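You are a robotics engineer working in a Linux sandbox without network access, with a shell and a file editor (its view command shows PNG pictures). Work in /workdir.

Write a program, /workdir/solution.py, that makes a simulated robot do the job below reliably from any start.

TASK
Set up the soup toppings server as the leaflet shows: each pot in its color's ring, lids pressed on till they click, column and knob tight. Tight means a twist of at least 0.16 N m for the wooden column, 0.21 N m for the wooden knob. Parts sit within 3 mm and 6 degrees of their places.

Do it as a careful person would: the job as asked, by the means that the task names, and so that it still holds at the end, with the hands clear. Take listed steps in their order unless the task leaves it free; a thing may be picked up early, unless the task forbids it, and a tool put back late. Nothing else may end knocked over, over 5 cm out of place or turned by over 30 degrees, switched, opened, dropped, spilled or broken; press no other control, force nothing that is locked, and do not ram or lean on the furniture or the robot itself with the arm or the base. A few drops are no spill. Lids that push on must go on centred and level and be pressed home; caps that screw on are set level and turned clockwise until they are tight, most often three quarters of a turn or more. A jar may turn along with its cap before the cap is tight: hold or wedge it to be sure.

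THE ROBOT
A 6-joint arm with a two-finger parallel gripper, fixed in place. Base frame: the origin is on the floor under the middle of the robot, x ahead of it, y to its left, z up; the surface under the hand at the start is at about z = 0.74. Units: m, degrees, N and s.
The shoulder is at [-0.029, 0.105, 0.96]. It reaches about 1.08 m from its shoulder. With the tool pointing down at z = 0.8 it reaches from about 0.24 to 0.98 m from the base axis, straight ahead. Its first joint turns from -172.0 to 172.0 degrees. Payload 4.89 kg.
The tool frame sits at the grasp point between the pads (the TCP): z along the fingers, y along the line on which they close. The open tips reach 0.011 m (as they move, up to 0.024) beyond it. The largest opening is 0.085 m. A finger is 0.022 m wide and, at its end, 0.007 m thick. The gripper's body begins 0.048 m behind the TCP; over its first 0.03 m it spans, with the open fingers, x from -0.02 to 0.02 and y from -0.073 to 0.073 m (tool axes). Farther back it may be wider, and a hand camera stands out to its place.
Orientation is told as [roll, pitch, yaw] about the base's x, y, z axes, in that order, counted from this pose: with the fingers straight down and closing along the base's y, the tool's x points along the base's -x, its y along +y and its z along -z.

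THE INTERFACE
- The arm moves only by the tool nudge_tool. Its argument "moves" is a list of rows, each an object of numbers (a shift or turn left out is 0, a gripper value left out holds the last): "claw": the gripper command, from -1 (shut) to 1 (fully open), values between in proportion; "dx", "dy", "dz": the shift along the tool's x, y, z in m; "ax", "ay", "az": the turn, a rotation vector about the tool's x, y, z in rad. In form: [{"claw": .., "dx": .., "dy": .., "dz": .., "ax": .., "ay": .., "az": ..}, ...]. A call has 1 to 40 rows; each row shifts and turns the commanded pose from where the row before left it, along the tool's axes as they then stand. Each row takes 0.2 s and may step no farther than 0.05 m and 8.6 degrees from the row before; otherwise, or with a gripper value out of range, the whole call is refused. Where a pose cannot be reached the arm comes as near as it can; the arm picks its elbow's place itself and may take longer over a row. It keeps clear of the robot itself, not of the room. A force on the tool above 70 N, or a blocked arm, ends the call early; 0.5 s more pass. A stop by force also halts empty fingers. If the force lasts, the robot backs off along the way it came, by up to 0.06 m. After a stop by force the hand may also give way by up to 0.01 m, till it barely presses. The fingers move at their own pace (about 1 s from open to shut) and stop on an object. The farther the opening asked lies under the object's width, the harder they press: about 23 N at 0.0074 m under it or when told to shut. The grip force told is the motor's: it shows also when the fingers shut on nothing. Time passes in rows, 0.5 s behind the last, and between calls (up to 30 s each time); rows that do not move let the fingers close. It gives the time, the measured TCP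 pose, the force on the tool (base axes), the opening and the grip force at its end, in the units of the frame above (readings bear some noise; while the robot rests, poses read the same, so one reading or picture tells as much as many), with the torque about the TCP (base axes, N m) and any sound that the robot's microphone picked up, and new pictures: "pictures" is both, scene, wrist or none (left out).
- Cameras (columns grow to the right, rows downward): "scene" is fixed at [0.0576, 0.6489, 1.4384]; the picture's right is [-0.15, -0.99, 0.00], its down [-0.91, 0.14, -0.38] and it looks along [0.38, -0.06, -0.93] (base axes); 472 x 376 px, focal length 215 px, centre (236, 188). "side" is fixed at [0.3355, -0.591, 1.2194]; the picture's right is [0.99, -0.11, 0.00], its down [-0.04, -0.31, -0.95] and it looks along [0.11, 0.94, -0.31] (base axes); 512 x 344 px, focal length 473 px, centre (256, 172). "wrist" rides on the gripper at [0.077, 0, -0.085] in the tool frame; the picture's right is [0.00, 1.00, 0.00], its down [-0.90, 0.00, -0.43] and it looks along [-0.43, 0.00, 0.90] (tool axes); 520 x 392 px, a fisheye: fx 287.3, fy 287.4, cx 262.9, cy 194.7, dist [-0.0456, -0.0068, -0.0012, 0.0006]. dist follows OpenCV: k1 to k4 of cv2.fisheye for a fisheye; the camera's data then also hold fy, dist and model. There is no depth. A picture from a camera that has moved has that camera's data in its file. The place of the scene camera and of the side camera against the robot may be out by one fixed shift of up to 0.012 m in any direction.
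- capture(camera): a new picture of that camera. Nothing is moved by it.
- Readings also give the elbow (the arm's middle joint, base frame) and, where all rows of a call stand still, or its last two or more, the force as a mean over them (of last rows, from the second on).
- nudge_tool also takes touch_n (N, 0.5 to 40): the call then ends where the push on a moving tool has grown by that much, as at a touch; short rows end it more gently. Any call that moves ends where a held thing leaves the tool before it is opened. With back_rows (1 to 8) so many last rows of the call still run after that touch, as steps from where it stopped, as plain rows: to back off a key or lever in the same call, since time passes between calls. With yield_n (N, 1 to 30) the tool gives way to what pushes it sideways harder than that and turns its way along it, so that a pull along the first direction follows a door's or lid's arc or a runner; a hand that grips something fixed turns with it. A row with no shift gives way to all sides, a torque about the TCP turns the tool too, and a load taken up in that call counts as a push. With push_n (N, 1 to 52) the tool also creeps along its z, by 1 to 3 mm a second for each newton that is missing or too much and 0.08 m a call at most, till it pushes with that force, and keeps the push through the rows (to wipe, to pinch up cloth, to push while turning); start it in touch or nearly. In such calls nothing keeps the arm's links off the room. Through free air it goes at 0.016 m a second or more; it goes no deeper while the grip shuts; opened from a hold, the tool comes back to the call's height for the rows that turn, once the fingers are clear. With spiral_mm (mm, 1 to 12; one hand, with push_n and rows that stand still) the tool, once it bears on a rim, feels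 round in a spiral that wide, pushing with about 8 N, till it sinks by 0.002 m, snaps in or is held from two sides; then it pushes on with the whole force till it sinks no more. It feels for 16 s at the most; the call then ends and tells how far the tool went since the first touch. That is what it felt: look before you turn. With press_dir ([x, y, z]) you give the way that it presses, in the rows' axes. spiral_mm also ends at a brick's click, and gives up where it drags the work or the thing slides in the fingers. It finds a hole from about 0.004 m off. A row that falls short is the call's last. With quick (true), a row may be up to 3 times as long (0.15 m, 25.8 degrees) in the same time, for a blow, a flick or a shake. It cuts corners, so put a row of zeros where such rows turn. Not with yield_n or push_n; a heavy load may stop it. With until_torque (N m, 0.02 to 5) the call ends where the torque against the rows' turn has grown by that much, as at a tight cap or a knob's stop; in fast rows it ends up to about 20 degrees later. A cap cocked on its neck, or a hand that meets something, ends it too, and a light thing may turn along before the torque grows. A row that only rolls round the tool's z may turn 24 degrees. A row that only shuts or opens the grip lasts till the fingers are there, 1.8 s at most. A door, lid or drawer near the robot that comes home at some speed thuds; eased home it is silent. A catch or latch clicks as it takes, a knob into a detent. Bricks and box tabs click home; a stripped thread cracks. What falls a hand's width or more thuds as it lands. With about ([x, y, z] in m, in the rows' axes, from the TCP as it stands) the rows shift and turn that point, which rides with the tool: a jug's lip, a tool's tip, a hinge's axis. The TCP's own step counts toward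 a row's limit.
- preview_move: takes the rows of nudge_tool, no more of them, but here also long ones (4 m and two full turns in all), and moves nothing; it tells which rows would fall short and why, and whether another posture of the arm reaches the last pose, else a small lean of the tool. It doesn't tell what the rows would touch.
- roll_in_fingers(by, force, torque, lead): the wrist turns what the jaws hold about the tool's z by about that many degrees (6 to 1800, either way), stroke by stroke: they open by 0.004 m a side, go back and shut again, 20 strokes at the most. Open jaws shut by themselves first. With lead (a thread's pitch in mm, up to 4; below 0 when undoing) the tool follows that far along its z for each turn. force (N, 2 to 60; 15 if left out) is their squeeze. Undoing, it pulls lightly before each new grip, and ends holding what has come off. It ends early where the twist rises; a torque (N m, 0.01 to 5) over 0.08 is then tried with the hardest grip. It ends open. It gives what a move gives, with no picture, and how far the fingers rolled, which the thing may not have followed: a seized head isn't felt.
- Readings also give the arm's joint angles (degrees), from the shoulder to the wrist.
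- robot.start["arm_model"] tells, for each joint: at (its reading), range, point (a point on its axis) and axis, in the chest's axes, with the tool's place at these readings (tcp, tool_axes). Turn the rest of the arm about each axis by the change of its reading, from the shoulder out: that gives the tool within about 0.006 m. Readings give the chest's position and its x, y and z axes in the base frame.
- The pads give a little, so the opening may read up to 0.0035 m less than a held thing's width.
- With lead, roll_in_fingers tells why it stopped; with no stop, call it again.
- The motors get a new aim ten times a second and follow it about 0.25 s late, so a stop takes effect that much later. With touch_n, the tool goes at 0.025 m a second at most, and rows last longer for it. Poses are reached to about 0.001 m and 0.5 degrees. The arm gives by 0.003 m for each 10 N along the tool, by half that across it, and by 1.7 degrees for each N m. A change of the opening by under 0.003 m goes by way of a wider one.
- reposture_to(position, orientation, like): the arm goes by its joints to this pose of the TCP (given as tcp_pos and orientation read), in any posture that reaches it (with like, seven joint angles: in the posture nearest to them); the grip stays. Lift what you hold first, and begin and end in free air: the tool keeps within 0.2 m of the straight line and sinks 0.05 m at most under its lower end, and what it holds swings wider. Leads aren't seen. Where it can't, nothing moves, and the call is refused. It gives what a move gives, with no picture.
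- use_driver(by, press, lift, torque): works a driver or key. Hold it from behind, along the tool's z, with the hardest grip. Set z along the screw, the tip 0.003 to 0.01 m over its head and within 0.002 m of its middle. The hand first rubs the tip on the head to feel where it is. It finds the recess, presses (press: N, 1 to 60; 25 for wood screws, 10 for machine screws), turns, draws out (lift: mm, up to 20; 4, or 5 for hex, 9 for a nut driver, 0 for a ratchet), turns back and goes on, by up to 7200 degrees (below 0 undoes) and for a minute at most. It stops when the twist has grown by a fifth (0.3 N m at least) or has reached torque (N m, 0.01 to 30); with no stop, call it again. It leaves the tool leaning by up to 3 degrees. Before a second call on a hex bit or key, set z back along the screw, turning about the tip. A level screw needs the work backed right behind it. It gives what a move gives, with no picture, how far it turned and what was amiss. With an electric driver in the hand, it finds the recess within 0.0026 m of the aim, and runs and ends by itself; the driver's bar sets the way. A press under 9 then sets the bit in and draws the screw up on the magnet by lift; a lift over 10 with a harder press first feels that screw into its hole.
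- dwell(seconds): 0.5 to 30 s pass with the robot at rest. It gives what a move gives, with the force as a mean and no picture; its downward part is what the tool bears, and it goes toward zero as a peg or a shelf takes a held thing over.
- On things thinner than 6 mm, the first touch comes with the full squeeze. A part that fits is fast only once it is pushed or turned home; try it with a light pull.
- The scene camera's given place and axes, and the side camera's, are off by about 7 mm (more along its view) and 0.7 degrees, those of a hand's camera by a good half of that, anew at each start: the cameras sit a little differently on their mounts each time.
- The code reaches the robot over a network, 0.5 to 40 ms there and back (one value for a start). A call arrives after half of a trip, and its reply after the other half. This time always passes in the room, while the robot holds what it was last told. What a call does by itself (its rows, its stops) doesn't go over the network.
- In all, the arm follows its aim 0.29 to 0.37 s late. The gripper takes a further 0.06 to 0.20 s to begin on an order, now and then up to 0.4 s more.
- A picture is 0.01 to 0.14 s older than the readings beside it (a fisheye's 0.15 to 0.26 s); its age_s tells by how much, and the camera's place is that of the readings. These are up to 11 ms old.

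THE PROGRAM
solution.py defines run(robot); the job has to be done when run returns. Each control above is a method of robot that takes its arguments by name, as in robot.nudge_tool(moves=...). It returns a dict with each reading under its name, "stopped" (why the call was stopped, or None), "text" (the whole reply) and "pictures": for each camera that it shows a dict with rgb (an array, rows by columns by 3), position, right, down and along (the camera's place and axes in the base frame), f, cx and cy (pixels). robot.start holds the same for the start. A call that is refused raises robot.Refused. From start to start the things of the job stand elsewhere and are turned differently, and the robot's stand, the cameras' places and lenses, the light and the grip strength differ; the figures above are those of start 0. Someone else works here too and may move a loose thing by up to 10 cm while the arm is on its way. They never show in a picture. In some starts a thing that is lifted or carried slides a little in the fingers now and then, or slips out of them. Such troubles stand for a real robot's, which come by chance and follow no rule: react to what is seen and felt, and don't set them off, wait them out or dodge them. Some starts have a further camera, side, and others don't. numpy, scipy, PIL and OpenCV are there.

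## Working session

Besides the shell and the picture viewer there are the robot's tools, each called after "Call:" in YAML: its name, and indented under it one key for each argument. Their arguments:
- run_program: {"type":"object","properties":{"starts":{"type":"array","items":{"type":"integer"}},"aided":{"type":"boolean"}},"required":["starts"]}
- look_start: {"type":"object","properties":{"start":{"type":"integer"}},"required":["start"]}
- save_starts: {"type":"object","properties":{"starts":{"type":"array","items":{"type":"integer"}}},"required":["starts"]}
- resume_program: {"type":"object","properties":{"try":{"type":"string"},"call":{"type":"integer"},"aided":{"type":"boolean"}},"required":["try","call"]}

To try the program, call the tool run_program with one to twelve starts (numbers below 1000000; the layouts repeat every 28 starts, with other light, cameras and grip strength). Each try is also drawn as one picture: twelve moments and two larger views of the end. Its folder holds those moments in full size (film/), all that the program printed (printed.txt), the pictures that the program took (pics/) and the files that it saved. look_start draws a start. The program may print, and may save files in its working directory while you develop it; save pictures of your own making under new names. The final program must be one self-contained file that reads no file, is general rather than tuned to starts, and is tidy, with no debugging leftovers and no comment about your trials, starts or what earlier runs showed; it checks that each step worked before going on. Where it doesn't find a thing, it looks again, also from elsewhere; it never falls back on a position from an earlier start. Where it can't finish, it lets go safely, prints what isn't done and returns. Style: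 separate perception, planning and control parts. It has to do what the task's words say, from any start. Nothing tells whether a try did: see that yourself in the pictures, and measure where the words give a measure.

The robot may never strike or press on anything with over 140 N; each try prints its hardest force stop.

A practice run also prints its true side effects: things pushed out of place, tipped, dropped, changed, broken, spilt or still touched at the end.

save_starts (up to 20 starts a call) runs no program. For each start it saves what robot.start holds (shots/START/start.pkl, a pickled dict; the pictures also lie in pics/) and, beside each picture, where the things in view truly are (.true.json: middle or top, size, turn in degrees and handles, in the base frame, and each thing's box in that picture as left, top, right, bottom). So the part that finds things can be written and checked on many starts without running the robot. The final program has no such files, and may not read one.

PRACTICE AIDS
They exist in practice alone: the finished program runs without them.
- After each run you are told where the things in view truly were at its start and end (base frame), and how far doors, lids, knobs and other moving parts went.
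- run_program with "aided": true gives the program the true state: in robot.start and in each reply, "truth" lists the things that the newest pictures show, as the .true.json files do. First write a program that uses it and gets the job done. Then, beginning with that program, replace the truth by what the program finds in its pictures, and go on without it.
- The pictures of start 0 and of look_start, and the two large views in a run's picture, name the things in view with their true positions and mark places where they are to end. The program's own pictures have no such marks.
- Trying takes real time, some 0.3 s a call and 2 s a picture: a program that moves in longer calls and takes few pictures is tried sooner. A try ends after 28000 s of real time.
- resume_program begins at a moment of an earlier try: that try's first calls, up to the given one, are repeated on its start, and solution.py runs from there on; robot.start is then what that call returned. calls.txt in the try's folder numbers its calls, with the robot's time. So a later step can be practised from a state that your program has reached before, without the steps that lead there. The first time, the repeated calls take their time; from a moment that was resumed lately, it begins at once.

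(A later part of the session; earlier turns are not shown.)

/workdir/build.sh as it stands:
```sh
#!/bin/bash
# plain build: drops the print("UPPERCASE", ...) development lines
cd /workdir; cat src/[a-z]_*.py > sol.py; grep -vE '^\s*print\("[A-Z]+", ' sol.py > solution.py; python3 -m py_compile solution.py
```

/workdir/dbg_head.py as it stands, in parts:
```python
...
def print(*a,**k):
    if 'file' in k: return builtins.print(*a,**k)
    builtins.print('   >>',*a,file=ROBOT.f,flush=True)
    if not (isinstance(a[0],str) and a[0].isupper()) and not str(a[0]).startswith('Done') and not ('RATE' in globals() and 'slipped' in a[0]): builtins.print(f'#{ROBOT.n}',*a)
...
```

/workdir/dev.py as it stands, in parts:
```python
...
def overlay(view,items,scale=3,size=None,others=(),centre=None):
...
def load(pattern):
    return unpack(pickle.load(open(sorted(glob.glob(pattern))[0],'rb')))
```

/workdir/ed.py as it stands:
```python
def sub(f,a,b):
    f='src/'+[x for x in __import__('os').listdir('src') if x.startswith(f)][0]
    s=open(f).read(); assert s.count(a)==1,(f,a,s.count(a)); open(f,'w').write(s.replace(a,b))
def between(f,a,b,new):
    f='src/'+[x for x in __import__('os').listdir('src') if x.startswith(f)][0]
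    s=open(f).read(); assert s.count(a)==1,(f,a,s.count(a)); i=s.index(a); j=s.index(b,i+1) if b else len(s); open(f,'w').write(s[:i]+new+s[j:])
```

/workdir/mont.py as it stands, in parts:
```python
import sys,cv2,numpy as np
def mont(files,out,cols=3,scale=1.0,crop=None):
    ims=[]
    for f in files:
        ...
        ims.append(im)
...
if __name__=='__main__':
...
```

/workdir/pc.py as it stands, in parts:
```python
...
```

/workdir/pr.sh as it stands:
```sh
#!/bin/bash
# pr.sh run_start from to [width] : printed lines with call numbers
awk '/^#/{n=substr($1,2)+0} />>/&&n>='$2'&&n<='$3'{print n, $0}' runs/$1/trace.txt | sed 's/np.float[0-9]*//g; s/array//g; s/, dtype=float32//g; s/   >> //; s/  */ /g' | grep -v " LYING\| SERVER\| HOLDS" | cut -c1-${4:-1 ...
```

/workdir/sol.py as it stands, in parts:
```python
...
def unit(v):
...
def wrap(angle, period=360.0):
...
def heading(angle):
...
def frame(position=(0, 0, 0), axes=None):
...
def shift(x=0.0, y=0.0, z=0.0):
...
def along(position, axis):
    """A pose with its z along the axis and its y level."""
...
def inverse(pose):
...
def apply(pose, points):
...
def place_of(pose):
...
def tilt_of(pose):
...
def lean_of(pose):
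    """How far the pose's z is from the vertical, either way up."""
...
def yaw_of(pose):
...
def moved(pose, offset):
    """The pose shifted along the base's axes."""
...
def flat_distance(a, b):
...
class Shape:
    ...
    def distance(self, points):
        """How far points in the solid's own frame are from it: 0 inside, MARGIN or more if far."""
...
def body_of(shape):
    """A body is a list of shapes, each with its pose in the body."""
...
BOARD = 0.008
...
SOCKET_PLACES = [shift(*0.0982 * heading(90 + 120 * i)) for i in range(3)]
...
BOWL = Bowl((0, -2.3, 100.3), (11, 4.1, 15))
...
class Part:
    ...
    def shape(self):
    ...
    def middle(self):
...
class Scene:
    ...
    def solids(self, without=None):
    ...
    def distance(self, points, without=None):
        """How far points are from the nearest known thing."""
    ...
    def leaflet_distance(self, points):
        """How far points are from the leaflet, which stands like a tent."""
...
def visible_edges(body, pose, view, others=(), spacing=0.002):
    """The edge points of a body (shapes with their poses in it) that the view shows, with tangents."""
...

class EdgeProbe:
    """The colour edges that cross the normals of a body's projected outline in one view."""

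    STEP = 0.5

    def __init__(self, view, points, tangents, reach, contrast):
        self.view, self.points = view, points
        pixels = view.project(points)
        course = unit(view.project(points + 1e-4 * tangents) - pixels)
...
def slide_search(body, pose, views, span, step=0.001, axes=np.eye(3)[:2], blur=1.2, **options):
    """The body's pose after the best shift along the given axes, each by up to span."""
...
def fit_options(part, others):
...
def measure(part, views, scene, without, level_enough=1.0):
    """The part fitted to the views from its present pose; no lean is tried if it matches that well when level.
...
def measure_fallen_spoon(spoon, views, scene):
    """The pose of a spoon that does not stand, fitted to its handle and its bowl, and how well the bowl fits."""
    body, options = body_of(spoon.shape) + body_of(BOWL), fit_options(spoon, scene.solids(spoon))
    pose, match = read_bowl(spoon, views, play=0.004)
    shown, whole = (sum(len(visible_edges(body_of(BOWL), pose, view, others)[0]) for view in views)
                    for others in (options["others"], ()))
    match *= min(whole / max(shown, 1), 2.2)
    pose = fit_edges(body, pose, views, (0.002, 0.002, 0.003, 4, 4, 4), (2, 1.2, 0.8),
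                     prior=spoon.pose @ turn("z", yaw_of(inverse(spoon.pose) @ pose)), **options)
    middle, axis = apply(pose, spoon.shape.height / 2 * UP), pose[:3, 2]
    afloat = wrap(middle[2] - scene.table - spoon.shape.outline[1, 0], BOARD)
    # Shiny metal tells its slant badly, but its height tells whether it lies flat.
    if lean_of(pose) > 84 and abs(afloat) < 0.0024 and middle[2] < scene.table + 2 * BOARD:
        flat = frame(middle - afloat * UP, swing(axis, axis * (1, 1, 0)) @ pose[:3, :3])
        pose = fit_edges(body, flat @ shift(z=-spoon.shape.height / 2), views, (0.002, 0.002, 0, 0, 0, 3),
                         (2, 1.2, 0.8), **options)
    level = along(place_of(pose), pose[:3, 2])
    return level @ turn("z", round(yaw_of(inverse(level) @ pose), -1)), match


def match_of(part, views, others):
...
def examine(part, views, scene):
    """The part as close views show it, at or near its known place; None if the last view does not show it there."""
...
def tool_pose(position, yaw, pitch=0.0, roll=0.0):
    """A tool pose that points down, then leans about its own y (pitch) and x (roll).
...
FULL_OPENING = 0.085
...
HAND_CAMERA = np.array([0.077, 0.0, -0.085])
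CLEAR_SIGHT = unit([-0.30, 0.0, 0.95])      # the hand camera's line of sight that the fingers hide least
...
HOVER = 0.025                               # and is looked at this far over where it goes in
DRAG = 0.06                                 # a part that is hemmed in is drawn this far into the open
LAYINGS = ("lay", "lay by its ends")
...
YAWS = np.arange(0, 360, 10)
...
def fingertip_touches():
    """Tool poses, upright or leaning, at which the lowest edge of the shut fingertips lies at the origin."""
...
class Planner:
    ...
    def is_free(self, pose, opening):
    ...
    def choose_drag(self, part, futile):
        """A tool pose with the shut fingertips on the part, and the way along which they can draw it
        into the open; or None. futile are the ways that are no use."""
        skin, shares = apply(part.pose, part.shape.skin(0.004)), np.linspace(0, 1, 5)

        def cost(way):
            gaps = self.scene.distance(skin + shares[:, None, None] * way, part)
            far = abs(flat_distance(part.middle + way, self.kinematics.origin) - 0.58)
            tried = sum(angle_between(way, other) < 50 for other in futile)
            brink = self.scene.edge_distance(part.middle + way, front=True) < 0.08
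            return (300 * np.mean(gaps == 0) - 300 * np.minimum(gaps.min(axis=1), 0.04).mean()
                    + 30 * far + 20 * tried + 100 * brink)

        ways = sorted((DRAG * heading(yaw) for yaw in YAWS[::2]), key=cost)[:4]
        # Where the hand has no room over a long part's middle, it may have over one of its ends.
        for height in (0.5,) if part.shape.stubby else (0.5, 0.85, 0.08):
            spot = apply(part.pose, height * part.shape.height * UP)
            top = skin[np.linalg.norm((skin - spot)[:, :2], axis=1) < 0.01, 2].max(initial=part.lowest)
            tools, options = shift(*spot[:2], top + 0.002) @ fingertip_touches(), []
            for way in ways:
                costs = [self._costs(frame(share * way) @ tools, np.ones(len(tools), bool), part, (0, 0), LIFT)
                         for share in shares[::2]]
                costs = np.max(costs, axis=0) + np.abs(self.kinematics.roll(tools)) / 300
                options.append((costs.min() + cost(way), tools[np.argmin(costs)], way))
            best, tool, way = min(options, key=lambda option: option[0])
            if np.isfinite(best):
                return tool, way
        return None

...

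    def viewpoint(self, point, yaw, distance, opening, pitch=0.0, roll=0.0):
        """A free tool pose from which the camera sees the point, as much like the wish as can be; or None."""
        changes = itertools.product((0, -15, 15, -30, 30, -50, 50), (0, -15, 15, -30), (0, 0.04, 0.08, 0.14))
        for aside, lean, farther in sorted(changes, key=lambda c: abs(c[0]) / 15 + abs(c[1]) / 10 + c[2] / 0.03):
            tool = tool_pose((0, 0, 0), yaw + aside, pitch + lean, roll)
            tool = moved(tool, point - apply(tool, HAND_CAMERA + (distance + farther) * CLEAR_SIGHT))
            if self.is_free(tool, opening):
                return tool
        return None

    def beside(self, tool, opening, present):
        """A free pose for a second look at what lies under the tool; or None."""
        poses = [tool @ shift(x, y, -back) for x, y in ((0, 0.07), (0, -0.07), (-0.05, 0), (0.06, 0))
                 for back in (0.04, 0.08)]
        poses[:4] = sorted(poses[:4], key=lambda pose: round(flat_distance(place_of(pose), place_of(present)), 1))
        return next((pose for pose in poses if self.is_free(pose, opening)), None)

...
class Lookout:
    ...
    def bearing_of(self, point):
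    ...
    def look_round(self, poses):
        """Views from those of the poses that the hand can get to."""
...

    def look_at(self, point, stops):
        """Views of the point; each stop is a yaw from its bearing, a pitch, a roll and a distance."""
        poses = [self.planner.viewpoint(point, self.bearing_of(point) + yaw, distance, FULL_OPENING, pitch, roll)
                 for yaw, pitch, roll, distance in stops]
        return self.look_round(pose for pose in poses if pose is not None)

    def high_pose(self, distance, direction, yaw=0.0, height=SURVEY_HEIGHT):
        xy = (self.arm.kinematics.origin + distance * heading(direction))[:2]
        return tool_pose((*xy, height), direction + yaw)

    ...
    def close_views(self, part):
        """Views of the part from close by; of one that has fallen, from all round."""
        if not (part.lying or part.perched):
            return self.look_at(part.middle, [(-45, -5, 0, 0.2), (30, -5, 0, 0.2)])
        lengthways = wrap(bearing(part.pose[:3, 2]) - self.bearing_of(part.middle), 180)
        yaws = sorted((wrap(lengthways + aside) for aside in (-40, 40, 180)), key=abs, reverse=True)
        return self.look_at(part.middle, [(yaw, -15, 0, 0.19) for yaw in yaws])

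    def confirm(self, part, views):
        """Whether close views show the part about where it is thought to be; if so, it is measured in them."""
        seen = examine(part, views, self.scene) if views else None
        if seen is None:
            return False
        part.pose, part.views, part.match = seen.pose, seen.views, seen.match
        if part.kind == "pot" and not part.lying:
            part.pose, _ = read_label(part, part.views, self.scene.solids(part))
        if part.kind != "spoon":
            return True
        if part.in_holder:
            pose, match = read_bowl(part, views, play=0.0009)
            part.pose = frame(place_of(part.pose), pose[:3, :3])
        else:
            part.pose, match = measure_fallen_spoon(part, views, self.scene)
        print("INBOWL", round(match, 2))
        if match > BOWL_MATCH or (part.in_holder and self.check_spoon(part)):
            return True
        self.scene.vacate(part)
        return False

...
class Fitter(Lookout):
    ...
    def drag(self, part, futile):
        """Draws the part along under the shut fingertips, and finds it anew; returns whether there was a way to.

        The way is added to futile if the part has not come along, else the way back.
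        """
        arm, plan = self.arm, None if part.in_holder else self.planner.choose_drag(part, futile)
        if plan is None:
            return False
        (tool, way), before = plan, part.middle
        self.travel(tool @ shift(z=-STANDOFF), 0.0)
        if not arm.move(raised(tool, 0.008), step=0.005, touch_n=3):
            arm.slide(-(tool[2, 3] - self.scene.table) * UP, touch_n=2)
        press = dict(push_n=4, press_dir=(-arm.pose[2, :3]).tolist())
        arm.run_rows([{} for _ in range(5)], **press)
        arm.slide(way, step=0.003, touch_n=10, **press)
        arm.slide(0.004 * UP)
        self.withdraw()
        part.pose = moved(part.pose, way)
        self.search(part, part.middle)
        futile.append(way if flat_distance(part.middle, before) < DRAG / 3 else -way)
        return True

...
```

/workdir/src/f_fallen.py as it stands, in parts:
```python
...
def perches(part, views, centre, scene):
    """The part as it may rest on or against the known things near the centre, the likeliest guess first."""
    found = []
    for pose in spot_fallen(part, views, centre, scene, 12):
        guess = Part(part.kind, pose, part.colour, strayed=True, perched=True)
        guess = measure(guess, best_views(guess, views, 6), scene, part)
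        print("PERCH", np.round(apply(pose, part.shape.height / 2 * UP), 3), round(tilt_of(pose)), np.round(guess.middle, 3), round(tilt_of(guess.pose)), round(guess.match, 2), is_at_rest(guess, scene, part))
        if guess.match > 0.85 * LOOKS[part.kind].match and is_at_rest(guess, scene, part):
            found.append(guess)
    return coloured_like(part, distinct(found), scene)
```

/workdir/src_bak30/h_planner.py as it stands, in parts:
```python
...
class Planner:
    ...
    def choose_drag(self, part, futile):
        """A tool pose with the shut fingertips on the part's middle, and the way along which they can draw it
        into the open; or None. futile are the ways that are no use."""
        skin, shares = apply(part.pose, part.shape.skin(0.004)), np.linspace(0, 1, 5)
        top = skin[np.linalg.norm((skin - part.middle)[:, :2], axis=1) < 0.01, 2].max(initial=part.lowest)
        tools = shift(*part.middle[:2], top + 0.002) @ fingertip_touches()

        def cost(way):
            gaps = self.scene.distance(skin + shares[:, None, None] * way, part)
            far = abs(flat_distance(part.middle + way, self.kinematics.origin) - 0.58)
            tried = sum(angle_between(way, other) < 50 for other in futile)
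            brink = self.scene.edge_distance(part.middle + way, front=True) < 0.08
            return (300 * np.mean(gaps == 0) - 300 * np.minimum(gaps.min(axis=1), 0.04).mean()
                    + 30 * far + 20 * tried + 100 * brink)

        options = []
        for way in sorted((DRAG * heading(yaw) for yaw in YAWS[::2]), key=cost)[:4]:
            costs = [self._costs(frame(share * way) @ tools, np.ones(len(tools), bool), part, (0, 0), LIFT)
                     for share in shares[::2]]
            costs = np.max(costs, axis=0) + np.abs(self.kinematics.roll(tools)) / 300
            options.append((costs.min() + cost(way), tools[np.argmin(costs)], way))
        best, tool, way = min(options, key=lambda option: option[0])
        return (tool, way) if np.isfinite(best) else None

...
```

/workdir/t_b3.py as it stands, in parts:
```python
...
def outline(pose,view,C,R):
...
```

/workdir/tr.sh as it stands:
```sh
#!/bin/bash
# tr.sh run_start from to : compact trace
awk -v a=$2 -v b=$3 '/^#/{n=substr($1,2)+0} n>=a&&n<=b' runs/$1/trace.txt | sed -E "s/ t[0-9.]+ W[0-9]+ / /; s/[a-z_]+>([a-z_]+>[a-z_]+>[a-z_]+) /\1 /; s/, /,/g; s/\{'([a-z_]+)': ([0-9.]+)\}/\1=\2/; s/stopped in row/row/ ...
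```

```bash
cd /workdir; sed -i 's/spot_fallen(part, views, centre, scene, 12)/spot_fallen(part, views, centre, scene, 16)/' src/f_fallen.py; ./pr.sh 031_start14 585 670 190 | grep -v "PERCH "; echo; ./pr.sh 031_start3 445 780 150 | grep -v "PERCH " | head -70
```

```text
590 Dropped spoon 5/10 r=0.13
590 The spoon slipped out of the fingers; looking for it.
604 WHERE spoon []
604 PERCHES spoon []
616 WHERE spoon ['[0.494 0.612 0.764] t70 m0.44', '[0.45 0.793 0.751] t88 m0.37']
625 EXAMINE spoon [0.4739 0.6623 0.7445] NONE
633 EXAMINE spoon [0.4919 0.7533 0.749 ] NONE
633 PERCHES spoon ['[0.602 0.641 0.753] t84 m0.34', '[0.562 0.679 0.748] t95 m0.34']
641 EXAMINE spoon [0.6406 0.599 0.7477] [-88.8 94.3 -3. ] P t90 m0.36
641 INBOWL 0.28
648 EXAMINE spoon [0.6044 0.6402 0.7528] [-73.8 75.5 -8.1] P t89 m0.33
648 INBOWL 0.41
669 WHERE spoon []
669 Gave up: the spoon is not to be seen
670 GRIP spoon seat cost 0.4 pitch 0 open 0.032 turn 0

450 Dropped spoon 17/22 r=0.07
450 The spoon slipped out of the fingers; looking for it.
456 BOWL 16 0.25 [-2.4 1.2 0. ]
460 BOWL 168 0.22 [ 0.3 -0.9 0. ]
464 BOWL 68 0.25 [-2.4 1.2 0. ]
476 WHERE spoon ['[0.546 0.34 0.757] t101 m0.48']
482 EXAMINE spoon [0.501 0.3737 0.7681] [ 0.1 0.1 -0.6] t100 m0.51
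482 INBOWL 0.56
482 GRIP spoon seat None
482 GRIP spoon seat None
482 GRIP spoon stand None
482 GRIP spoon stand None
482 GRIP spoon lay cost 0.6 pitch 90 open 0.017 turn 100
488 EXAMINE spoon [0.5005 0.3741 0.7675] [ 0.7 -0.6 0.1] t99 m0.49
488 INBOWL 0.62
488 GRIP spoon lay cost 0.6 pitch 90 open 0.017 turn 100
515 WHERE spoon ['[0.242 0.61 0.75 ] t93 m0.54']
521 EXAMINE spoon [0.1854 0.6 0.7524] [-0.1 -0.2 0.3] t92 m0.48
521 INBOWL 0.53
521 Moved spoon True
521 GRIP spoon seat None
521 GRIP spoon seat None
521 GRIP spoon stand None
521 GRIP spoon stand None
521 GRIP spoon lay cost 50.1 pitch 90 open 0.017 turn -80
527 EXAMINE spoon [0.1848 0.6012 0.7502] [ 0.7 -1.3 2.4] t91 m0.51
527 INBOWL 0.55
527 GRIP spoon lay cost 50.1 pitch 90 open 0.017 turn 100
536 GRIP spoon lay cost 50.0 pitch 90 open 0.017 turn 100
542 EXAMINE spoon [0.185 0.5997 0.7523] NONE
542 The spoon is not where it was; looking for it.
554 WHERE spoon ['[0.327 0.638 0.75 ] t93 m0.57']
561 EXAMINE spoon [0.2708 0.6281 0.7531] [-0.3 -0.1 -0.2] t92 m0.50
561 INBOWL 0.55
561 GRIP spoon lay cost 0.4 pitch 90 open 0.017 turn 110
568 EXAMINE spoon [0.2702 0.6278 0.7523] [0.3 0.1 0.2] t91 m0.51
568 INBOWL 0.59
568 GRIP spoon lay cost 0.4 pitch 90 open 0.017 turn 110
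596 WHERE spoon ['[0.243 0.61 0.75 ] t93 m0.53']
602 EXAMINE spoon [0.1885 0.591 0.7524] [-0.7 1. -2.5] t90 m0.46
602 INBOWL 0.59
602 Moved spoon True
602 GRIP spoon seat None
602 GRIP spoon seat None
602 GRIP spoon stand None
602 GRIP spoon stand None
602 GRIP spoon lay cost 50.1 pitch 90 open 0.017 turn -70
608 EXAMINE spoon [0.1873 0.5921 0.7499] [ 0.4 0.1 -0.1] t90 m0.46
608 INBOWL 0.58
608 GRIP spoon lay cost 50.1 pitch 90 open 0.017 turn -70
635 WHERE spoon ['[0.241 0.609 0.751] t92 m0.52']
641 EXAMINE spoon [0.1868 0.5897 0.7528] [-0.3 1.1 -2.7] t91 m0.44
641 INBOWL 0.61
641 Moved spoon True
641 GRIP spoon seat None
641 GRIP spoon seat None
641 GRIP spoon stand None
641 GRIP spoon stand None
641 GRIP spoon lay cost 50.1 pitch 90 open 0.017 turn -70
647 EXAMINE spoon [0.1862 0.5909 0.75 ] [0.4 0. 0. ] t90 m0.45
647 INBOWL 0.56
647 GRIP spoon lay cost 50.1 pitch 90 open 0.017 turn -70
678 WHERE spoon ['[0.242 0.609 0.75 ] t92 m0.52']
684 EXAMINE spoon [0.1878 0.5898 0.7523] [-0.5 0.9 -1.8] t91 m0.34
684 INBOWL 0.69
684 Moved spoon True
684 GRIP spoon seat None
684 GRIP spoon seat None
684 GRIP spoon stand None
684 GRIP spoon stand None
```

```bash
cd /workdir; ./build.sh; cat > t_d5.py <<'E'
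from dev import *
import sol,builtins
sol.print=lambda *a,**k:None
for f in sorted(glob.glob('runs/031_start3/d*_where_spoon.pkl')):
    views,scene,idx,centre,tr=load(f)
    print(f[-22:],scene.table,[ (k,t['centre'],t.get('size'),t.get('yaw')) for k,t in tr.items() if 'spoon' in k])
ims=[]
for n in (521,602,641):
    part,views,scene=load(f'runs/031_start3/d{n:04d}_examine.pkl')
    scene.parts=[p for p in scene.parts if flat_distance(p.middle,part.middle)>0.005]+[part]
    s=examine(part,views,scene); part.pose=s.pose
    pose,m=measure_fallen_spoon(part,views,scene)
    print(n,apply(pose,[[0,0,0],[0,0,.0575],[0,0,.1]]),tilt_of(pose),yaw_of(inverse(along(place_of(pose),pose[:3,2]))@pose))
    ims.append(np.hstack([overlay(v,[(body_of(part.shape)+body_of(BOWL),pose)],2,420) for v in views[:3]]))
cv2.imwrite('v/v1.png',np.vstack(ims[:2]))
E
python3 - < t_d5.py
```

```text
/d0476_where_spoon.pkl 0.7399463424089129 [('topping spoon', [0.41, 0.672, 0.806], [0.023, 0.009, 0.115], -45.0)]
/d0515_where_spoon.pkl 0.7399463424089129 [('topping spoon', [0.41, 0.672, 0.806], [0.023, 0.009, 0.115], -45.0)]
/d0554_where_spoon.pkl 0.7399463424089129 [('topping spoon', [0.41, 0.672, 0.806], [0.023, 0.009, 0.115], -45.0)]
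/d0596_where_spoon.pkl 0.7399463424089129 [('topping spoon', [0.41, 0.672, 0.806], [0.023, 0.009, 0.115], -45.0)]
/d0635_where_spoon.pkl 0.7399463424089129 [('topping spoon', [0.41, 0.672, 0.806], [0.023, 0.009, 0.115], -45.0)]
/d0678_where_spoon.pkl 0.7399463424089129 [('topping spoon', [0.41, 0.672, 0.806], [0.023, 0.009, 0.115], -45.0)]
/d0721_where_spoon.pkl 0.7399463424089129 [('topping spoon', [0.41, 0.672, 0.806], [0.023, 0.009, 0.115], -45.0)]
/d0768_where_spoon.pkl 0.7399463424089129 [('topping spoon', [0.41, 0.672, 0.806], [0.023, 0.009, 0.115], -45.0)]
/d0801_where_spoon.pkl 0.7399463424089129 [('topping spoon', [0.41, 0.672, 0.806], [0.023, 0.009, 0.115], -45.0)]
/d0989_where_spoon.pkl 0.7399463424089129 [('topping spoon', [0.41, 0.672, 0.806], [0.023, 0.009, 0.115], -45.0)]
/d1068_where_spoon.pkl 0.7399463424089129 [('topping spoon', [0.379, 0.487, 0.745], [0.023, 0.009, 0.115], -84.0)]
/d1089_where_spoon.pkl 0.7399463424089129 [('topping spoon', [0.379, 0.487, 0.745], [0.023, 0.009, 0.115], -84.0)]
/d1124_where_spoon.pkl 0.7399463424089129 [('topping spoon', [0.379, 0.486, 0.744], [0.023, 0.009, 0.115], -84.0)]
/d1152_where_spoon.pkl 0.7399463424089129 [('topping spoon', [0.411, 0.531, 0.745], [0.023, 0.009, 0.115], -84.0)]
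/d1195_where_spoon.pkl 0.7399463424089129 [('topping spoon', [0.243, 0.61, 0.753], [0.023, 0.009, 0.115], -70.0)]
521 [[0.1848 0.6012 0.7502]
 [0.2416 0.6099 0.749 ]
 [0.2836 0.6163 0.7481]] 91.23574341062296 -100.0
602 [[0.1873 0.5921 0.7499]
 [0.2418 0.6103 0.7487]
 [0.2821 0.6239 0.7478]] 91.20555968254325 -100.0
641 [[0.1862 0.5909 0.75  ]
 [0.2407 0.6092 0.7487]
 [0.281  0.6227 0.7478]] 91.23949886673417 -100.0
```

View /workdir/v/v1.png

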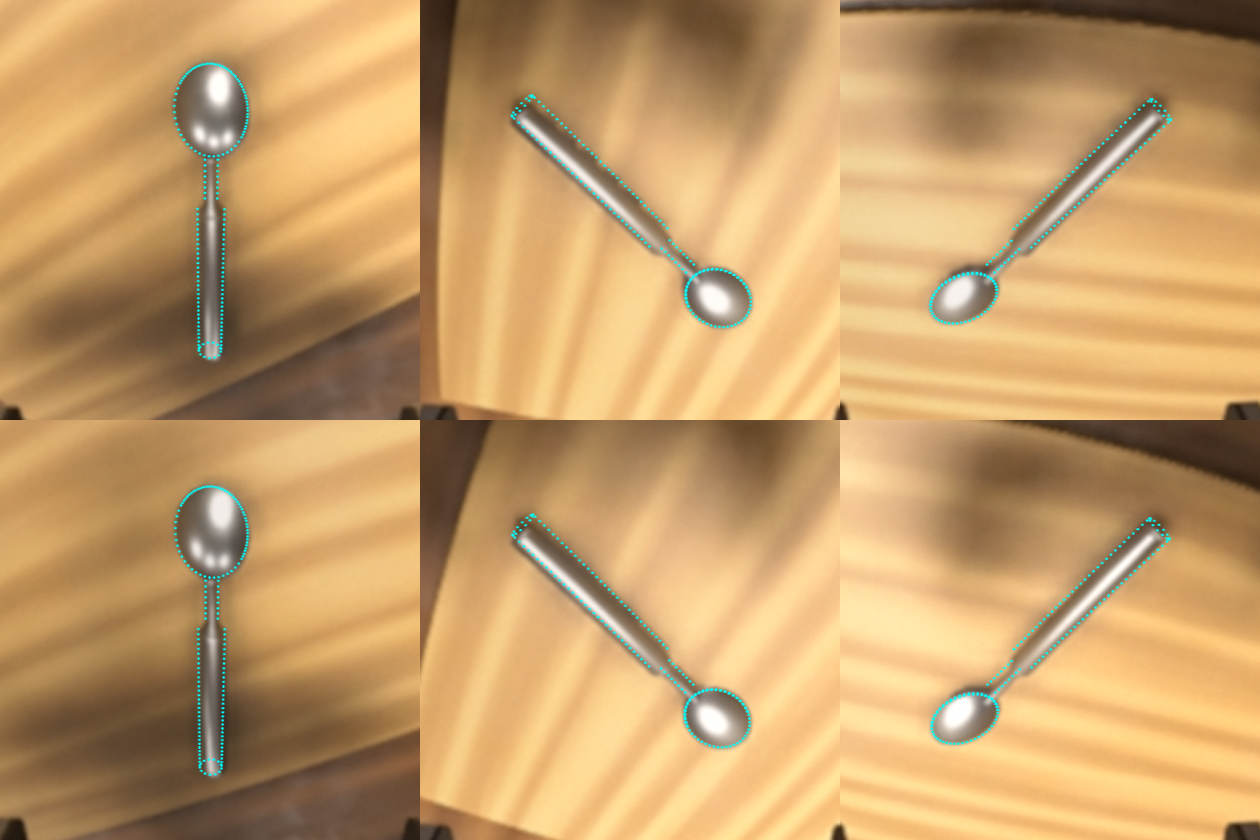

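```bash
cd /workdir; python3 - <<'E'
from ed import *
sub('e_','''    afloat = wrap(middle[2] - scene.table - spoon.shape.outline[1, 0], BOARD)
    # Shiny metal tells its slant badly, but its height tells whether it lies flat.
    if lean_of(pose) > 84 and abs(afloat) < 0.0024 and middle[2] < scene.table + 2 * BOARD:''','''    # Shiny metal tells its slant badly and seems to lie a little too low; both together tell whether it lies flat.
    afloat = wrap(middle[2] - scene.table - spoon.shape.outline[1, 0] + 0.001, BOARD) - 0.001
    if lean_of(pose) > (84 if abs(afloat) < 0.0024 else 87.5) and middle[2] < scene.table + 2 * BOARD:''')
E
./build.sh; cat > t_d6.py <<'E'
from dev import *
import sol,sys
ims=[]
for f in ('031_start14/d0625',):
    part,views,scene=load(f'runs/{f}_examine.pkl')
    scene.parts=[p for p in scene.parts if flat_distance(p.middle,part.middle)>0.005]+[part]
    others=scene.solids(part); o=fit_options(part,others)
    pose = slide_search(part.body, part.pose, views, 0.012, step=0.0015, blur=2.0, **o)
    seen=measure(dataclasses.replace(part,pose=pose),views+part.views[:3],scene,part)
    print(place_of(pose)-place_of(part.pose),seen.middle,tilt_of(seen.pose),seen.match,[match_of(seen,[v],others) for v in views],[len(visible_edges(seen.body,seen.pose,v,others,0.0012)[0]) for v in views])
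    ims.append(np.hstack([overlay(v,[(part.body,seen.pose)],2,420,centre=seen.middle) for v in views[:3]]))
cv2.imwrite('v/v1.png',np.vstack(ims[:2]))
E
python3 - < t_d6.py
```

```text
[0. 0. 0.] [0.4943 0.6121 0.7642] 69.05307710910952 0.4592980354258871 [np.float64(0.41477173379382565), np.float64(0.4976912186450355), 0.0] [178, 206, 0]
```

View /workdir/v/v1.png

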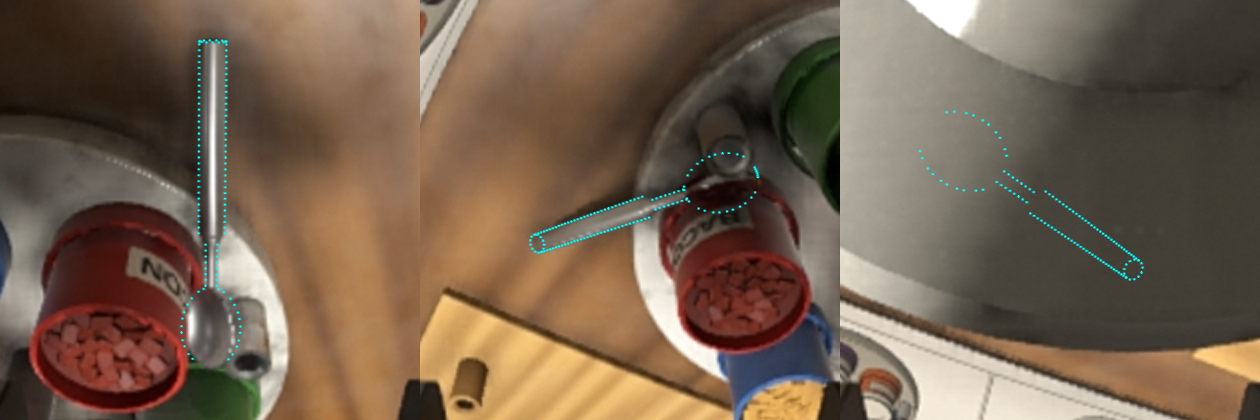

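```bash
cd /workdir; python3 - <<'E'
from ed import *
between('h_','    def viewpoint(self','    def beside','''    def viewpoint(self, point, yaw, pitch, roll, distance, part=None):
        """A free tool pose from which the camera looks at the point, as much like the wish as can be; or None.

        If the point is on a part, poses from which other things hide it come last.
        """
        changes, blind = itertools.product((0, -15, 15, -30, 30, -50, 50), (0, -15, 15, -30), (0, 0.04, 0.08, 0.14)), []
        for aside, lean, farther in sorted(changes, key=lambda c: abs(c[0]) / 15 + abs(c[1]) / 10 + c[2] / 0.03):
            tool = tool_pose((0, 0, 0), yaw + aside, pitch + lean, roll)
            tool = moved(tool, point - apply(tool, HAND_CAMERA + (distance + farther) * CLEAR_SIGHT))
            if self.is_free(tool, FULL_OPENING):
                sight = np.linspace(point, apply(tool, HAND_CAMERA), 60)[10:]
                if part is None or self.scene.distance(sight, part).min() > 0.008:
                    return tool
                blind.append(tool)
        return next(iter(blind), None)

''')
between('k_','    def look_at(self','    def high_pose','''    def look_at(self, point, stops, part=None):
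        """Views of the point; each stop is a yaw from its bearing, a pitch, a roll and a distance."""
        poses = [self.planner.viewpoint(point, self.bearing_of(point) + yaw, *rest, part) for yaw, *rest in stops]
        return self.look_round(pose for pose in poses if pose is not None)

''')
sub('k_',"[(-45, -5, 0, 0.2), (30, -5, 0, 0.2)])","[(-45, -5, 0, 0.2), (30, -5, 0, 0.2)], part)")
sub('k_',"[(yaw, -15, 0, 0.19) for yaw in yaws])","[(yaw, -15, 0, 0.19) for yaw in yaws], part)")
sub('k_',"""        seen = examine(part, views, self.scene) if views else None
""","""        views = [view for view in views if share_in_sight(part.body, part.pose, [view], self.scene.solids(part)) > 0.4]
        seen = examine(part, views, self.scene) if views else None
""")
sub('d_','''class EdgeProbe:''','''def share_in_sight(body, pose, views, others):
    """The share of the body's edges in the views that the other solids do not hide."""
    shown, whole = (sum(len(visible_edges(body, pose, view, solids)[0]) for view in views) for solids in (others, ()))
    return shown / max(whole, 1)


class EdgeProbe:''')
sub('e_','''    shown, whole = (sum(len(visible_edges(body_of(BOWL), pose, view, others)[0]) for view in views)
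                    for others in (options["others"], ()))
    match *= min(whole / max(shown, 1), 2.2)
''','''    match /= max(share_in_sight(body_of(BOWL), pose, views, options["others"]), 0.45)
''')
E
grep -n "viewpoint(" src/*.py variant.py dbg_head.py; ./build.sh;  ./pr.sh 031_start7 695 800 190 | grep -v "PERCH "; echo; ./pr.sh 031_start20 578 900 150 | grep -v "PERCH \|None" | head -50
```

```text
src/h_planner.py:350:    def viewpoint(self, point, yaw, pitch, roll, distance, part=None):
src/k_lookout.py:70:        poses = [self.planner.viewpoint(point, self.bearing_of(point) + yaw, *rest, part) for yaw, *rest in stops]
695 EXAMINE spoon [0.3391 0.7427 0.7481] [ 0.3 -0.3 -0.4] t0 m0.54
695 INBOWL 0.75
695 GRIP spoon seat cost 2.7 pitch 0 open 0.032 turn -50
701 Dropped spoon 8/11 r=0.13
701 The spoon slipped out of the fingers; looking for it.
707 BOWL 34 0.23 [ 1.8 -1.8 0. ]
711 BOWL 120 0.22 [-2.7 0. 0. ]
715 BOWL 112 0.22 [1.8 0. 0. ]
727 WHERE spoon []
727 PERCHES spoon ['[0.475 0.758 0.747] t90 m0.37']
735 EXAMINE spoon [0.4349 0.7995 0.7469] [ 7.9 -7.8 0.8] P t93 m0.30
735 INBOWL 0.32
748 WHERE spoon ['[0.132 0.273 0.747] t102 m0.30']
755 EXAMINE spoon [0.1108 0.3251 0.7596] [-33.5 -14.7 -11.6] t93 m0.24
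755 INBOWL 0.26
755 PERCHES spoon ['[0.568 0.663 0.753] t88 m0.38', '[0.551 0.68 0.752] t89 m0.37', '[0.587 0.639 0.75 ] t106 m0.33']
757 Gave up: the hand was stopped on its way: stopped in row 14: the force on the tool passed its limit at 87 N (the readings are from after the stop); the commanded pose is now the measured
759 GRIP spoon seat cost 0.4 pitch 0 open 0.032 turn 0
763 EXAMINE spoon [0.2795 0.8028 0.7477] [ 0.1 -0.3 0. ] t0 m0.56
763 INBOWL 0.8
763 GRIP spoon seat cost 0.2 pitch 0 open 0.032 turn 0
769 Dropped spoon 5/9 r=0.15
769 The spoon slipped out of the fingers; looking for it.
775 BOWL -150 0.13 [2.1 1.5 0. ]
779 BOWL 128 0.1 [ 1.5 -2.1 0. ]
783 BOWL 138 0.09 [0.6 2.1 0. ]
795 WHERE spoon ['[0.412 0.858 0.744] t91 m0.29']

582 Dropped spoon 5/9 r=0.16
582 The spoon slipped out of the fingers; looking for it.
588 BOWL -22 0.21 [ 1.2 -2.4 0. ]
592 BOWL -130 0.2 [-1.5 -1.5 0. ]
596 BOWL -20 0.21 [1.2 0. 0. ]
608 WHERE spoon ['[0.38 0.496 0.746] t93 m0.48', '[0.408 0.531 0.747] t94 m0.40']
614 EXAMINE spoon [0.4185 0.5388 0.7485] [-1.7 1.4 -2.5] t91 m0.41
614 INBOWL 0.54
614 GRIP spoon seat cost 19.0 pitch 48 open 0.017 turn 0
620 EXAMINE spoon [0.4171 0.5404 0.7445] [-0.6 -0.5 1.5] t91 m0.42
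620 INBOWL 0.55
620 GRIP spoon seat cost 18.6 pitch 48 open 0.017 turn 0
624 GRIP spoon seat cost 38.5 pitch 48 open 0.017 turn 0
631 EXAMINE spoon [0.4172 0.5409 0.7445] [-0.6 -0.8 1.6] t91 m0.41
631 INBOWL 0.54
631 GRIP spoon seat cost 38.8 pitch 48 open 0.017 turn 0
635 GRIP spoon stand cost 58.9 pitch 48 open 0.017 turn 160
642 EXAMINE spoon [0.4173 0.5407 0.7445] [-0.6 -0.4 1.8] t91 m0.42
642 INBOWL 0.54
642 GRIP spoon stand cost 59.4 pitch 48 open 0.017 turn 160
646 GRIP spoon stand cost 79.2 pitch 48 open 0.017 turn 160
653 EXAMINE spoon [0.417 0.5402 0.7445] [-0.3 -0.2 1.7] t91 m0.42
653 INBOWL 0.56
653 GRIP spoon stand cost 78.9 pitch 48 open 0.017 turn 160
657 GRIP spoon lay cost 0.3 pitch 90 open 0.017 turn -20
664 EXAMINE spoon [0.4174 0.5408 0.7445] [-0.7 -0.9 1.6] t91 m0.42
664 INBOWL 0.56
664 GRIP spoon lay cost 0.4 pitch 90 open 0.017 turn -20
667 GRIP spoon lay cost 20.3 pitch 90 open 0.017 turn -20
673 EXAMINE spoon [0.4171 0.5403 0.7445] [-0.6 -0.4 1.6] t91 m0.41
673 INBOWL 0.57
673 GRIP spoon lay cost 20.4 pitch 90 open 0.017 turn -20
676 Moved spoon False
688 WHERE spoon ['[0.38 0.496 0.746] t92 m0.48', '[0.41 0.533 0.748] t93 m0.39']
694 EXAMINE spoon [0.417 0.5402 0.7471] [-0.2 -0.1 -1.3] t91 m0.42
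694 INBOWL 0.56
694 GRIP spoon seat cost 19.0 pitch 48 open 0.017 turn 0
700 EXAMINE spoon [0.4171 0.5404 0.7445] [-0.6 -0.4 1.3] t91 m0.42
700 INBOWL 0.54
700 GRIP spoon seat cost 18.8 pitch 48 open 0.017 turn 0
704 GRIP spoon seat cost 38.7 pitch 48 open 0.017 turn 0
711 EXAMINE spoon [0.417 0.5406 0.7445] [0. 0.1 1.7] t91 m0.40
711 INBOWL 0.55
711 GRIP spoon seat cost 38.3 pitch 48 open 0.017 turn 0
715 GRIP spoon stand cost 58.4 pitch 48 open 0.017 turn 170
722 EXAMINE spoon [0.4177 0.5412 0.7445] [-0.2 0.1 1.9] t92 m0.39
722 INBOWL 0.53
722 GRIP spoon stand cost 58.6 pitch 48 open 0.017 turn 170
726 GRIP spoon stand cost 78.4 pitch 48 open 0.017 turn 170
733 EXAMINE spoon [0.4176 0.5414 0.7445] [-0.2 -0.3 1.8] t92 m0.38
```

```bash
cd /workdir; python3 pc.py 031_start20 610 612 614; cp v/v1.png v/v2.png; python3 pc.py 031_start7 719 723 727; python3 -c "
import cv2,numpy as np
a,b=cv2.imread('v/v2.png'),cv2.imread('v/v1.png'); cv2.imwrite('v/v1.png',np.vstack([a,b]))"; ./tr.sh 031_start20 665 676 170; grep -n "drag" runs/031_start20/trace.txt | grep -v look | cut -c1-200 | head -12
```

```text
#665 grasp>travel [0.4045,0.5232,0.8355] [0.0,0.1,49.4] F[-0.7,0.2,-0.3] T[-0.02,-0.01,-0.01] w0.0172 
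#666 take>grasp touch_n=3 [0.4025,0.5242,0.7721] [0.0,0.1,49.5] F[0.5,0.5,0.9] T[0.02,0.04,-0.01] w0.0172 row 14: touch 
#667 take>grasp [0.4033,0.5244,0.8356] [0.0,0.1,49.5] F[-1.1,0.1,0.4] T[-0.01,0.0,-0.06] w0.0172 
 >> GRIP spoon lay cost 20.3 pitch 90 open 0.017 turn -20
#668 look_from>travel [0.3824,0.502,0.8427] [-0.1,-15.0,-115.3] F[-0.2,0.2,-0.2] T[0.01,0.0,0.05] w0.085 
#669 look_at>look_from>view [0.3826,0.5019,0.8427] [-0.1,-15.0,-115.4] F[-0.15,-0.12,0.15] T[0.01,0.01,0.02] w0.085 PIC 
#670 look_from>travel [0.3732,0.4946,0.8425] [0.0,-15.0,9.3] F[0.2,-0.2,0.3] T[-0.01,0.03,-0.01] w0.085 
#671 look_at>look_from>view [0.3732,0.4946,0.8425] [0.0,-15.0,9.3] F[0.16,0.05,0.27] T[-0.03,0.02,0.01] w0.085 PIC 
#672 look_from>travel [0.38,0.4916,0.8425] [-0.2,-15.3,89.7] F[0.6,-0.6,0.1] T[0.0,0.0,-0.02] w0.085 
#673 look_at>look_from>view [0.38,0.4917,0.8425] [-0.2,-15.3,89.6] F[-0.11,-0.09,0.12] T[0.07,-0.02,0.0] w0.085 PIC 
 >> EXAMINE spoon [0.4171 0.5403 0.7445] [-0.6 -0.4 1.6] t91 m0.41
 >> INBOWL 0.57
 >> GRIP spoon lay cost 20.4 pitch 90 open 0.017 turn -20
#674 grasp>travel [0.4035,0.5247,0.8351] [0.0,0.1,49.6] F[0.4,-0.3,-0.3] T[0.0,0.0,0.0] w0.0172 
#675 take>grasp touch_n=3 [0.4039,0.5237,0.7721] [0.0,0.1,49.6] F[-0.9,0.0,1.0] T[-0.02,-0.01,0.01] w0.0172 row 14: touch 
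#676 take>grasp [0.4021,0.5251,0.8354] [0.0,0.1,49.6] F[-0.8,-0.5,-0.1] T[0.02,0.0,-0.01] w0.0172 
 >> GRIP spoon lay by its ends None
 >> GRIP spoon lay by its ends None
 >> Moved spoon False
977:#757 t1597.1 W924 pick_up>drag>travel>move r3  [0.381, 0.4973, 0.8455] [-0.2, -0.1, 39.8] F[0.1, -0.6, -0.2] T[-0.01, -0.02, -0.03] w0.0002   
978:#758 t1600.5 W925 install>pick_up>drag>move r14 {'touch_n': 3} [0.3817, 0.4965, 0.783] [-0.2, 0.0, 40.3] F[0.1, 0.4, -1.3] T[-0.01, 0.01, 0.0] w0.0002   
979:#759 t1602.5 W926 install>pick_up>drag>slide r18 {'touch_n': 2} [0.381, 0.496, 0.7727] [-0.2, 0.1, 40.3] F[-0.3, 0.9, 0.6] T[-0.02, 0.0, -0.02] w0.0002  stopped in row 8: touch 
980:#760 t1604.2 W927 _safe>install>pick_up>drag r5 {'push_n': 4, 'press_dir': [-0.0017453283658983088, 0.0034906460986589443, 0.9999923845803572]} [0.381, 0.496, 0.7726] [-0.2, 0.1, 40.3] F[-0.67, -0
981:#761 t1609.0 W929 install>pick_up>drag>slide r21 {'touch_n': 10, 'push_n': 4, 'press_dir': [-0.0017453283658983088, 0.0034906460986589443, 0.9999923845803572]} [0.325, 0.5172, 0.7716] [0.2, 0.1, 4
982:#762 t1610.2 W929 install>pick_up>drag>slide r3  [0.3248, 0.517, 0.7739] [0.3, 0.2, 40.3] F[1.5, 0.0, -0.1] T[0.02, 0.03, 0.04] w0.0002   
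983:#763 t1611.9 W930 pick_up>drag>withdraw>move r5  [0.3251, 0.5167, 0.8425] [0.3, 0.2, 40.3] F[-0.2, -0.2, -0.5] T[0.05, 0.0, 0.01] w0.0002   
1095:#844 t1828.8 W1055 pick_up>drag>travel>move r3  [0.3801, 0.4978, 0.8456] [0.1, 0.0, 40.1] F[-0.7, -0.1, -0.3] T[0.01, 0.0, 0.03] w0.0003   
1096:#845 t1832.2 W1056 install>pick_up>drag>move r14 {'touch_n': 3} [0.3797, 0.4967, 0.7825] [0.1, 0.0, 40.1] F[0.2, -0.2, -0.1] T[-0.03, -0.02, -0.02] w0.0003   
1097:#846 t1834.3 W1057 install>pick_up>drag>slide r18 {'touch_n': 2} [0.3799, 0.4959, 0.7725] [0.1, 0.0, 40.1] F[-0.3, -0.2, -0.6] T[0.01, 0.02, 0.02] w0.0003  stopped in row 8: touch 
1098:#847 t1835.9 W1057 _safe>install>pick_up>drag r5 {'push_n': 4, 'press_dir': [-1.0842021724855044e-19, -0.0017453283658983086, 0.9999984769132876]} [0.3799, 0.4959, 0.7725] [0.1, 0.0, 40.1] F[-0.6
1099:#848 t1837.1 W1058 install>pick_up>drag>slide r21 {'touch_n': 10, 'push_n': 4, 'press_dir': [-1.0842021724855044e-19, -0.0017453283658983086, 0.9999984769132876]} [0.3787, 0.5005, 0.7728] [0.1, 0
```

View /workdir/v/v1.png

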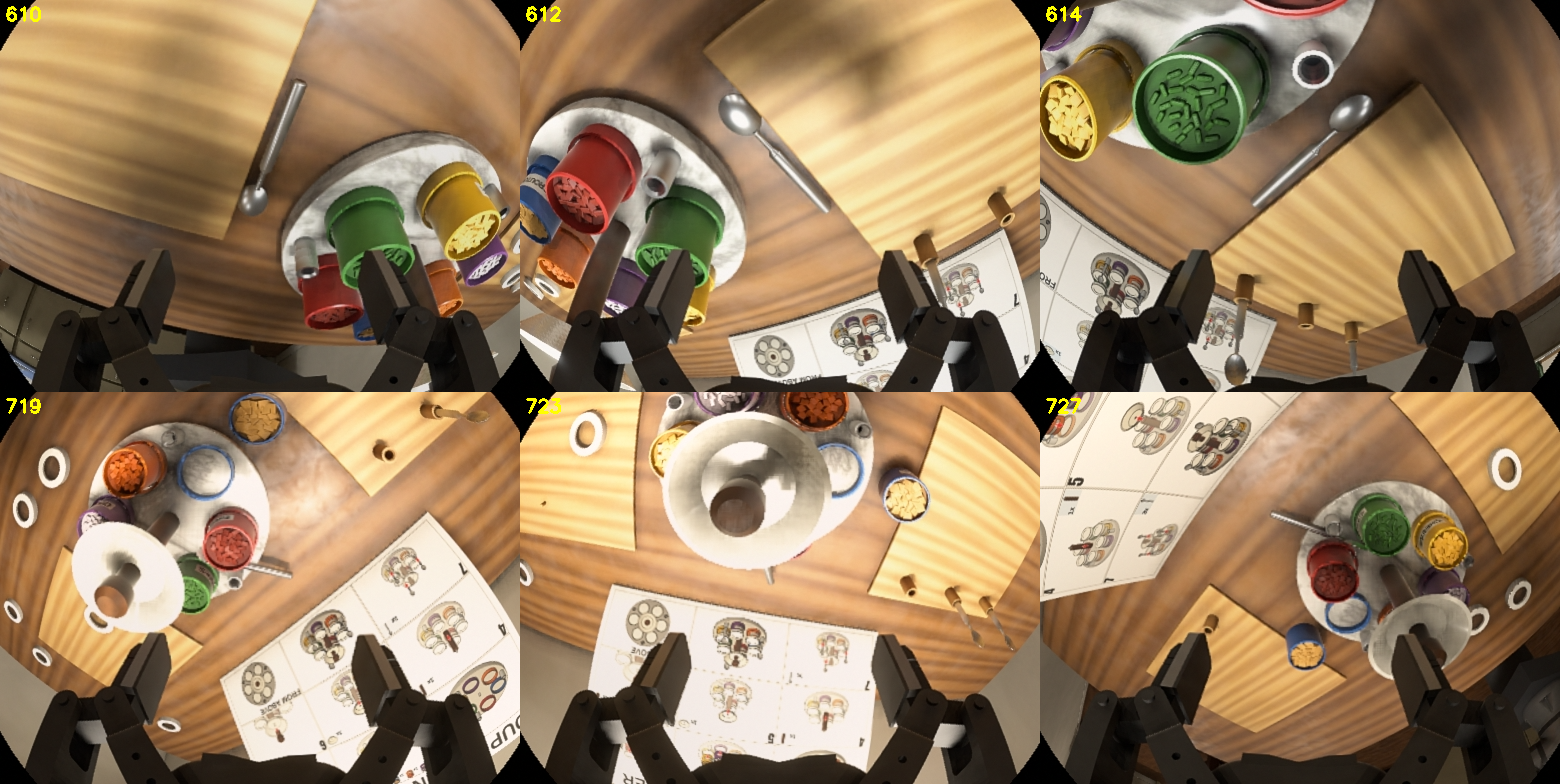

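```bash
cd /workdir; python3 - <<'E'
from ed import *
sub('h_',"ways = sorted((DRAG * heading(yaw) for yaw in YAWS[::2]), key=cost)[:4]","ways = sorted((length * heading(yaw) for length in DRAGS for yaw in YAWS[::2]), key=cost)[:4]")
sub('h_',"DRAG = 0.06                                 # a part that is hemmed in is drawn this far into the open","DRAGS = (0.06, 0.02)                        # a part that is hemmed in is drawn this far into the open")
sub('h_','''            tools, options = shift(*spot[:2], top + 0.002) @ fingertip_touches(), []
            for way in ways:
''','''            options = []
            for way in ways:
                # The fingertips are set a little ahead, clear of whatever the part lies against.
                tools = frame(np.r_[spot[:2], top + 0.002] + 0.003 * unit(way)) @ fingertip_touches()
''')
sub('m_',"futile.append(way if flat_distance(part.middle, before) < DRAG / 3 else -way)","futile.append(way if flat_distance(part.middle, before) < np.linalg.norm(way) / 3 else -way)")
E
grep -n "DRAG\b" src/*.py variant.py; ./build.sh; cat > t_d4.py <<'E'
from dev import *
import sys,time
for f in ['031_start7/d0727_where_spoon','031_start7/d0748_where_spoon']:
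    views,scene,idx,centre,tr=load(f'runs/{f}.pkl'); part=scene.parts[idx]; t=time.time()
    print(centre,place_of(scene.server),[np.round(place_of(scene.server@s),3) for s in SOCKET_PLACES])
    g=perches(part,views,np.r_[centre,0],scene)
    print(f,[(np.round(p.middle,3),round(tilt_of(p.pose)),round(p.match,2),scene.leaflet_distance(p.middle)) for p in g],time.time()-t)
E
python3 - < t_d4.py
```

```text
[0.4497 0.61  ] [0.4125 0.5052 0.7617] [array([0.48 , 0.577, 0.762]), array([0.317, 0.528, 0.762]), array([0.441, 0.411, 0.762])]
PERCH [0.552 0.679 0.748] 90 [0.555 0.68  0.748] 96 0.36 False
PERCH [0.534 0.697 0.748] 90 [0.529 0.705 0.741] 98 0.35 False
PERCH [0.561 0.67  0.748] 90 [0.566 0.669 0.748] 89 0.33 False
PERCH [0.582 0.649 0.748] 90 [0.594 0.64  0.741] 98 0.35 False
PERCH [0.57  0.661 0.748] 90 [0.57  0.667 0.745] 95 0.36 False
PERCH [0.525 0.706 0.748] 90 [0.528 0.706 0.741] 99 0.35 False
PERCH [0.549 0.682 0.748] 90 [0.555 0.681 0.747] 96 0.36 False
PERCH [0.591 0.64  0.748] 90 [0.6   0.634 0.74 ] 98 0.33 False
PERCH [0.543 0.688 0.748] 90 [0.535 0.7   0.742] 100 0.37 False
PERCH [0.567 0.664 0.748] 90 [0.569 0.667 0.746] 95 0.36 False
PERCH [0.471 0.76  0.748] 90 [0.475 0.758 0.747] 90 0.37 True
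PERCH [0.519 0.712 0.748] 90 [0.516 0.717 0.746] 90 0.34 True
PERCH [0.558 0.673 0.748] 90 [0.567 0.669 0.748] 89 0.33 False
PERCH [0.534 0.697 0.748] 90 [0.529 0.705 0.741] 99 0.35 False
PERCH [0.48  0.751 0.748] 90 [0.486 0.747 0.746] 92 0.37 True
PERCH [0.516 0.715 0.748] 90 [0.515 0.718 0.746] 90 0.34 True
031_start7/d0727_where_spoon [(array([0.475, 0.758, 0.747]), 90, np.float64(0.37), np.float64(0.004083147062754927)), (array([0.516, 0.717, 0.746]), 90, np.float64(0.34), np.float64(0.0029350201330099))] 13.084131479263306
[0.4125 0.5052] [0.4125 0.5052 0.7617] [array([0.48 , 0.577, 0.762]), array([0.317, 0.528, 0.762]), array([0.441, 0.411, 0.762])]
PERCH [0.551 0.679 0.748] 90 [0.55  0.681 0.752] 89 0.37 True
PERCH [0.56  0.67  0.748] 90 [0.555 0.674 0.754] 86 0.35 True
PERCH [0.473 0.598 0.771] 66 [0.47  0.589 0.765] 82 0.41 True
PERCH [0.56  0.67  0.748] 90 [0.555 0.674 0.754] 86 0.35 True
PERCH [0.476 0.598 0.781] 54 [0.471 0.591 0.766] 79 0.41 True
PERCH [0.476 0.607 0.764] 78 [0.481 0.616 0.763] 91 0.37 True
PERCH [0.479 0.589 0.792] 60 [0.473 0.591 0.77 ] 72 0.37 True
PERCH [0.557 0.673 0.748] 90 [0.565 0.653 0.763] 90 0.18 True
PERCH [0.479 0.607 0.777] 126 [0.473 0.596 0.766] 78 0.36 True
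PERCH [0.479 0.607 0.778] 60 [0.481 0.614 0.761] 108 0.33 True
PERCH [0.569 0.661 0.748] 90 [0.558 0.666 0.76 ] 81 0.32 True
PERCH [0.461 0.511 0.893] 90 [0.467 0.513 0.884] 108 0.1 True
PERCH [0.377 0.553 0.814] 30 [0.375 0.553 0.806] 21 0.1 False
PERCH [0.344 0.433 0.771] 96 [0.349 0.432 0.796] 75 0.17 True
PERCH [0.464 0.508 0.893] 90 [0.474 0.506 0.885] 102 0.14 True
PERCH [0.482 0.598 0.783] 132 [0.476 0.586 0.78 ] 149 0.26 True
031_start7/d0748_where_spoon [(array([0.47 , 0.589, 0.765]), 82, np.float64(0.41), np.float64(0.11932262386011531)), (array([0.55 , 0.681, 0.752]), 89, np.float64(0.37), np.float64(0.006798491177662246)), (array([0.481, 0.616, 0.763]), 91, np.float64(0.37), np.float64(0.09543131825322712))] 13.785279035568237
```

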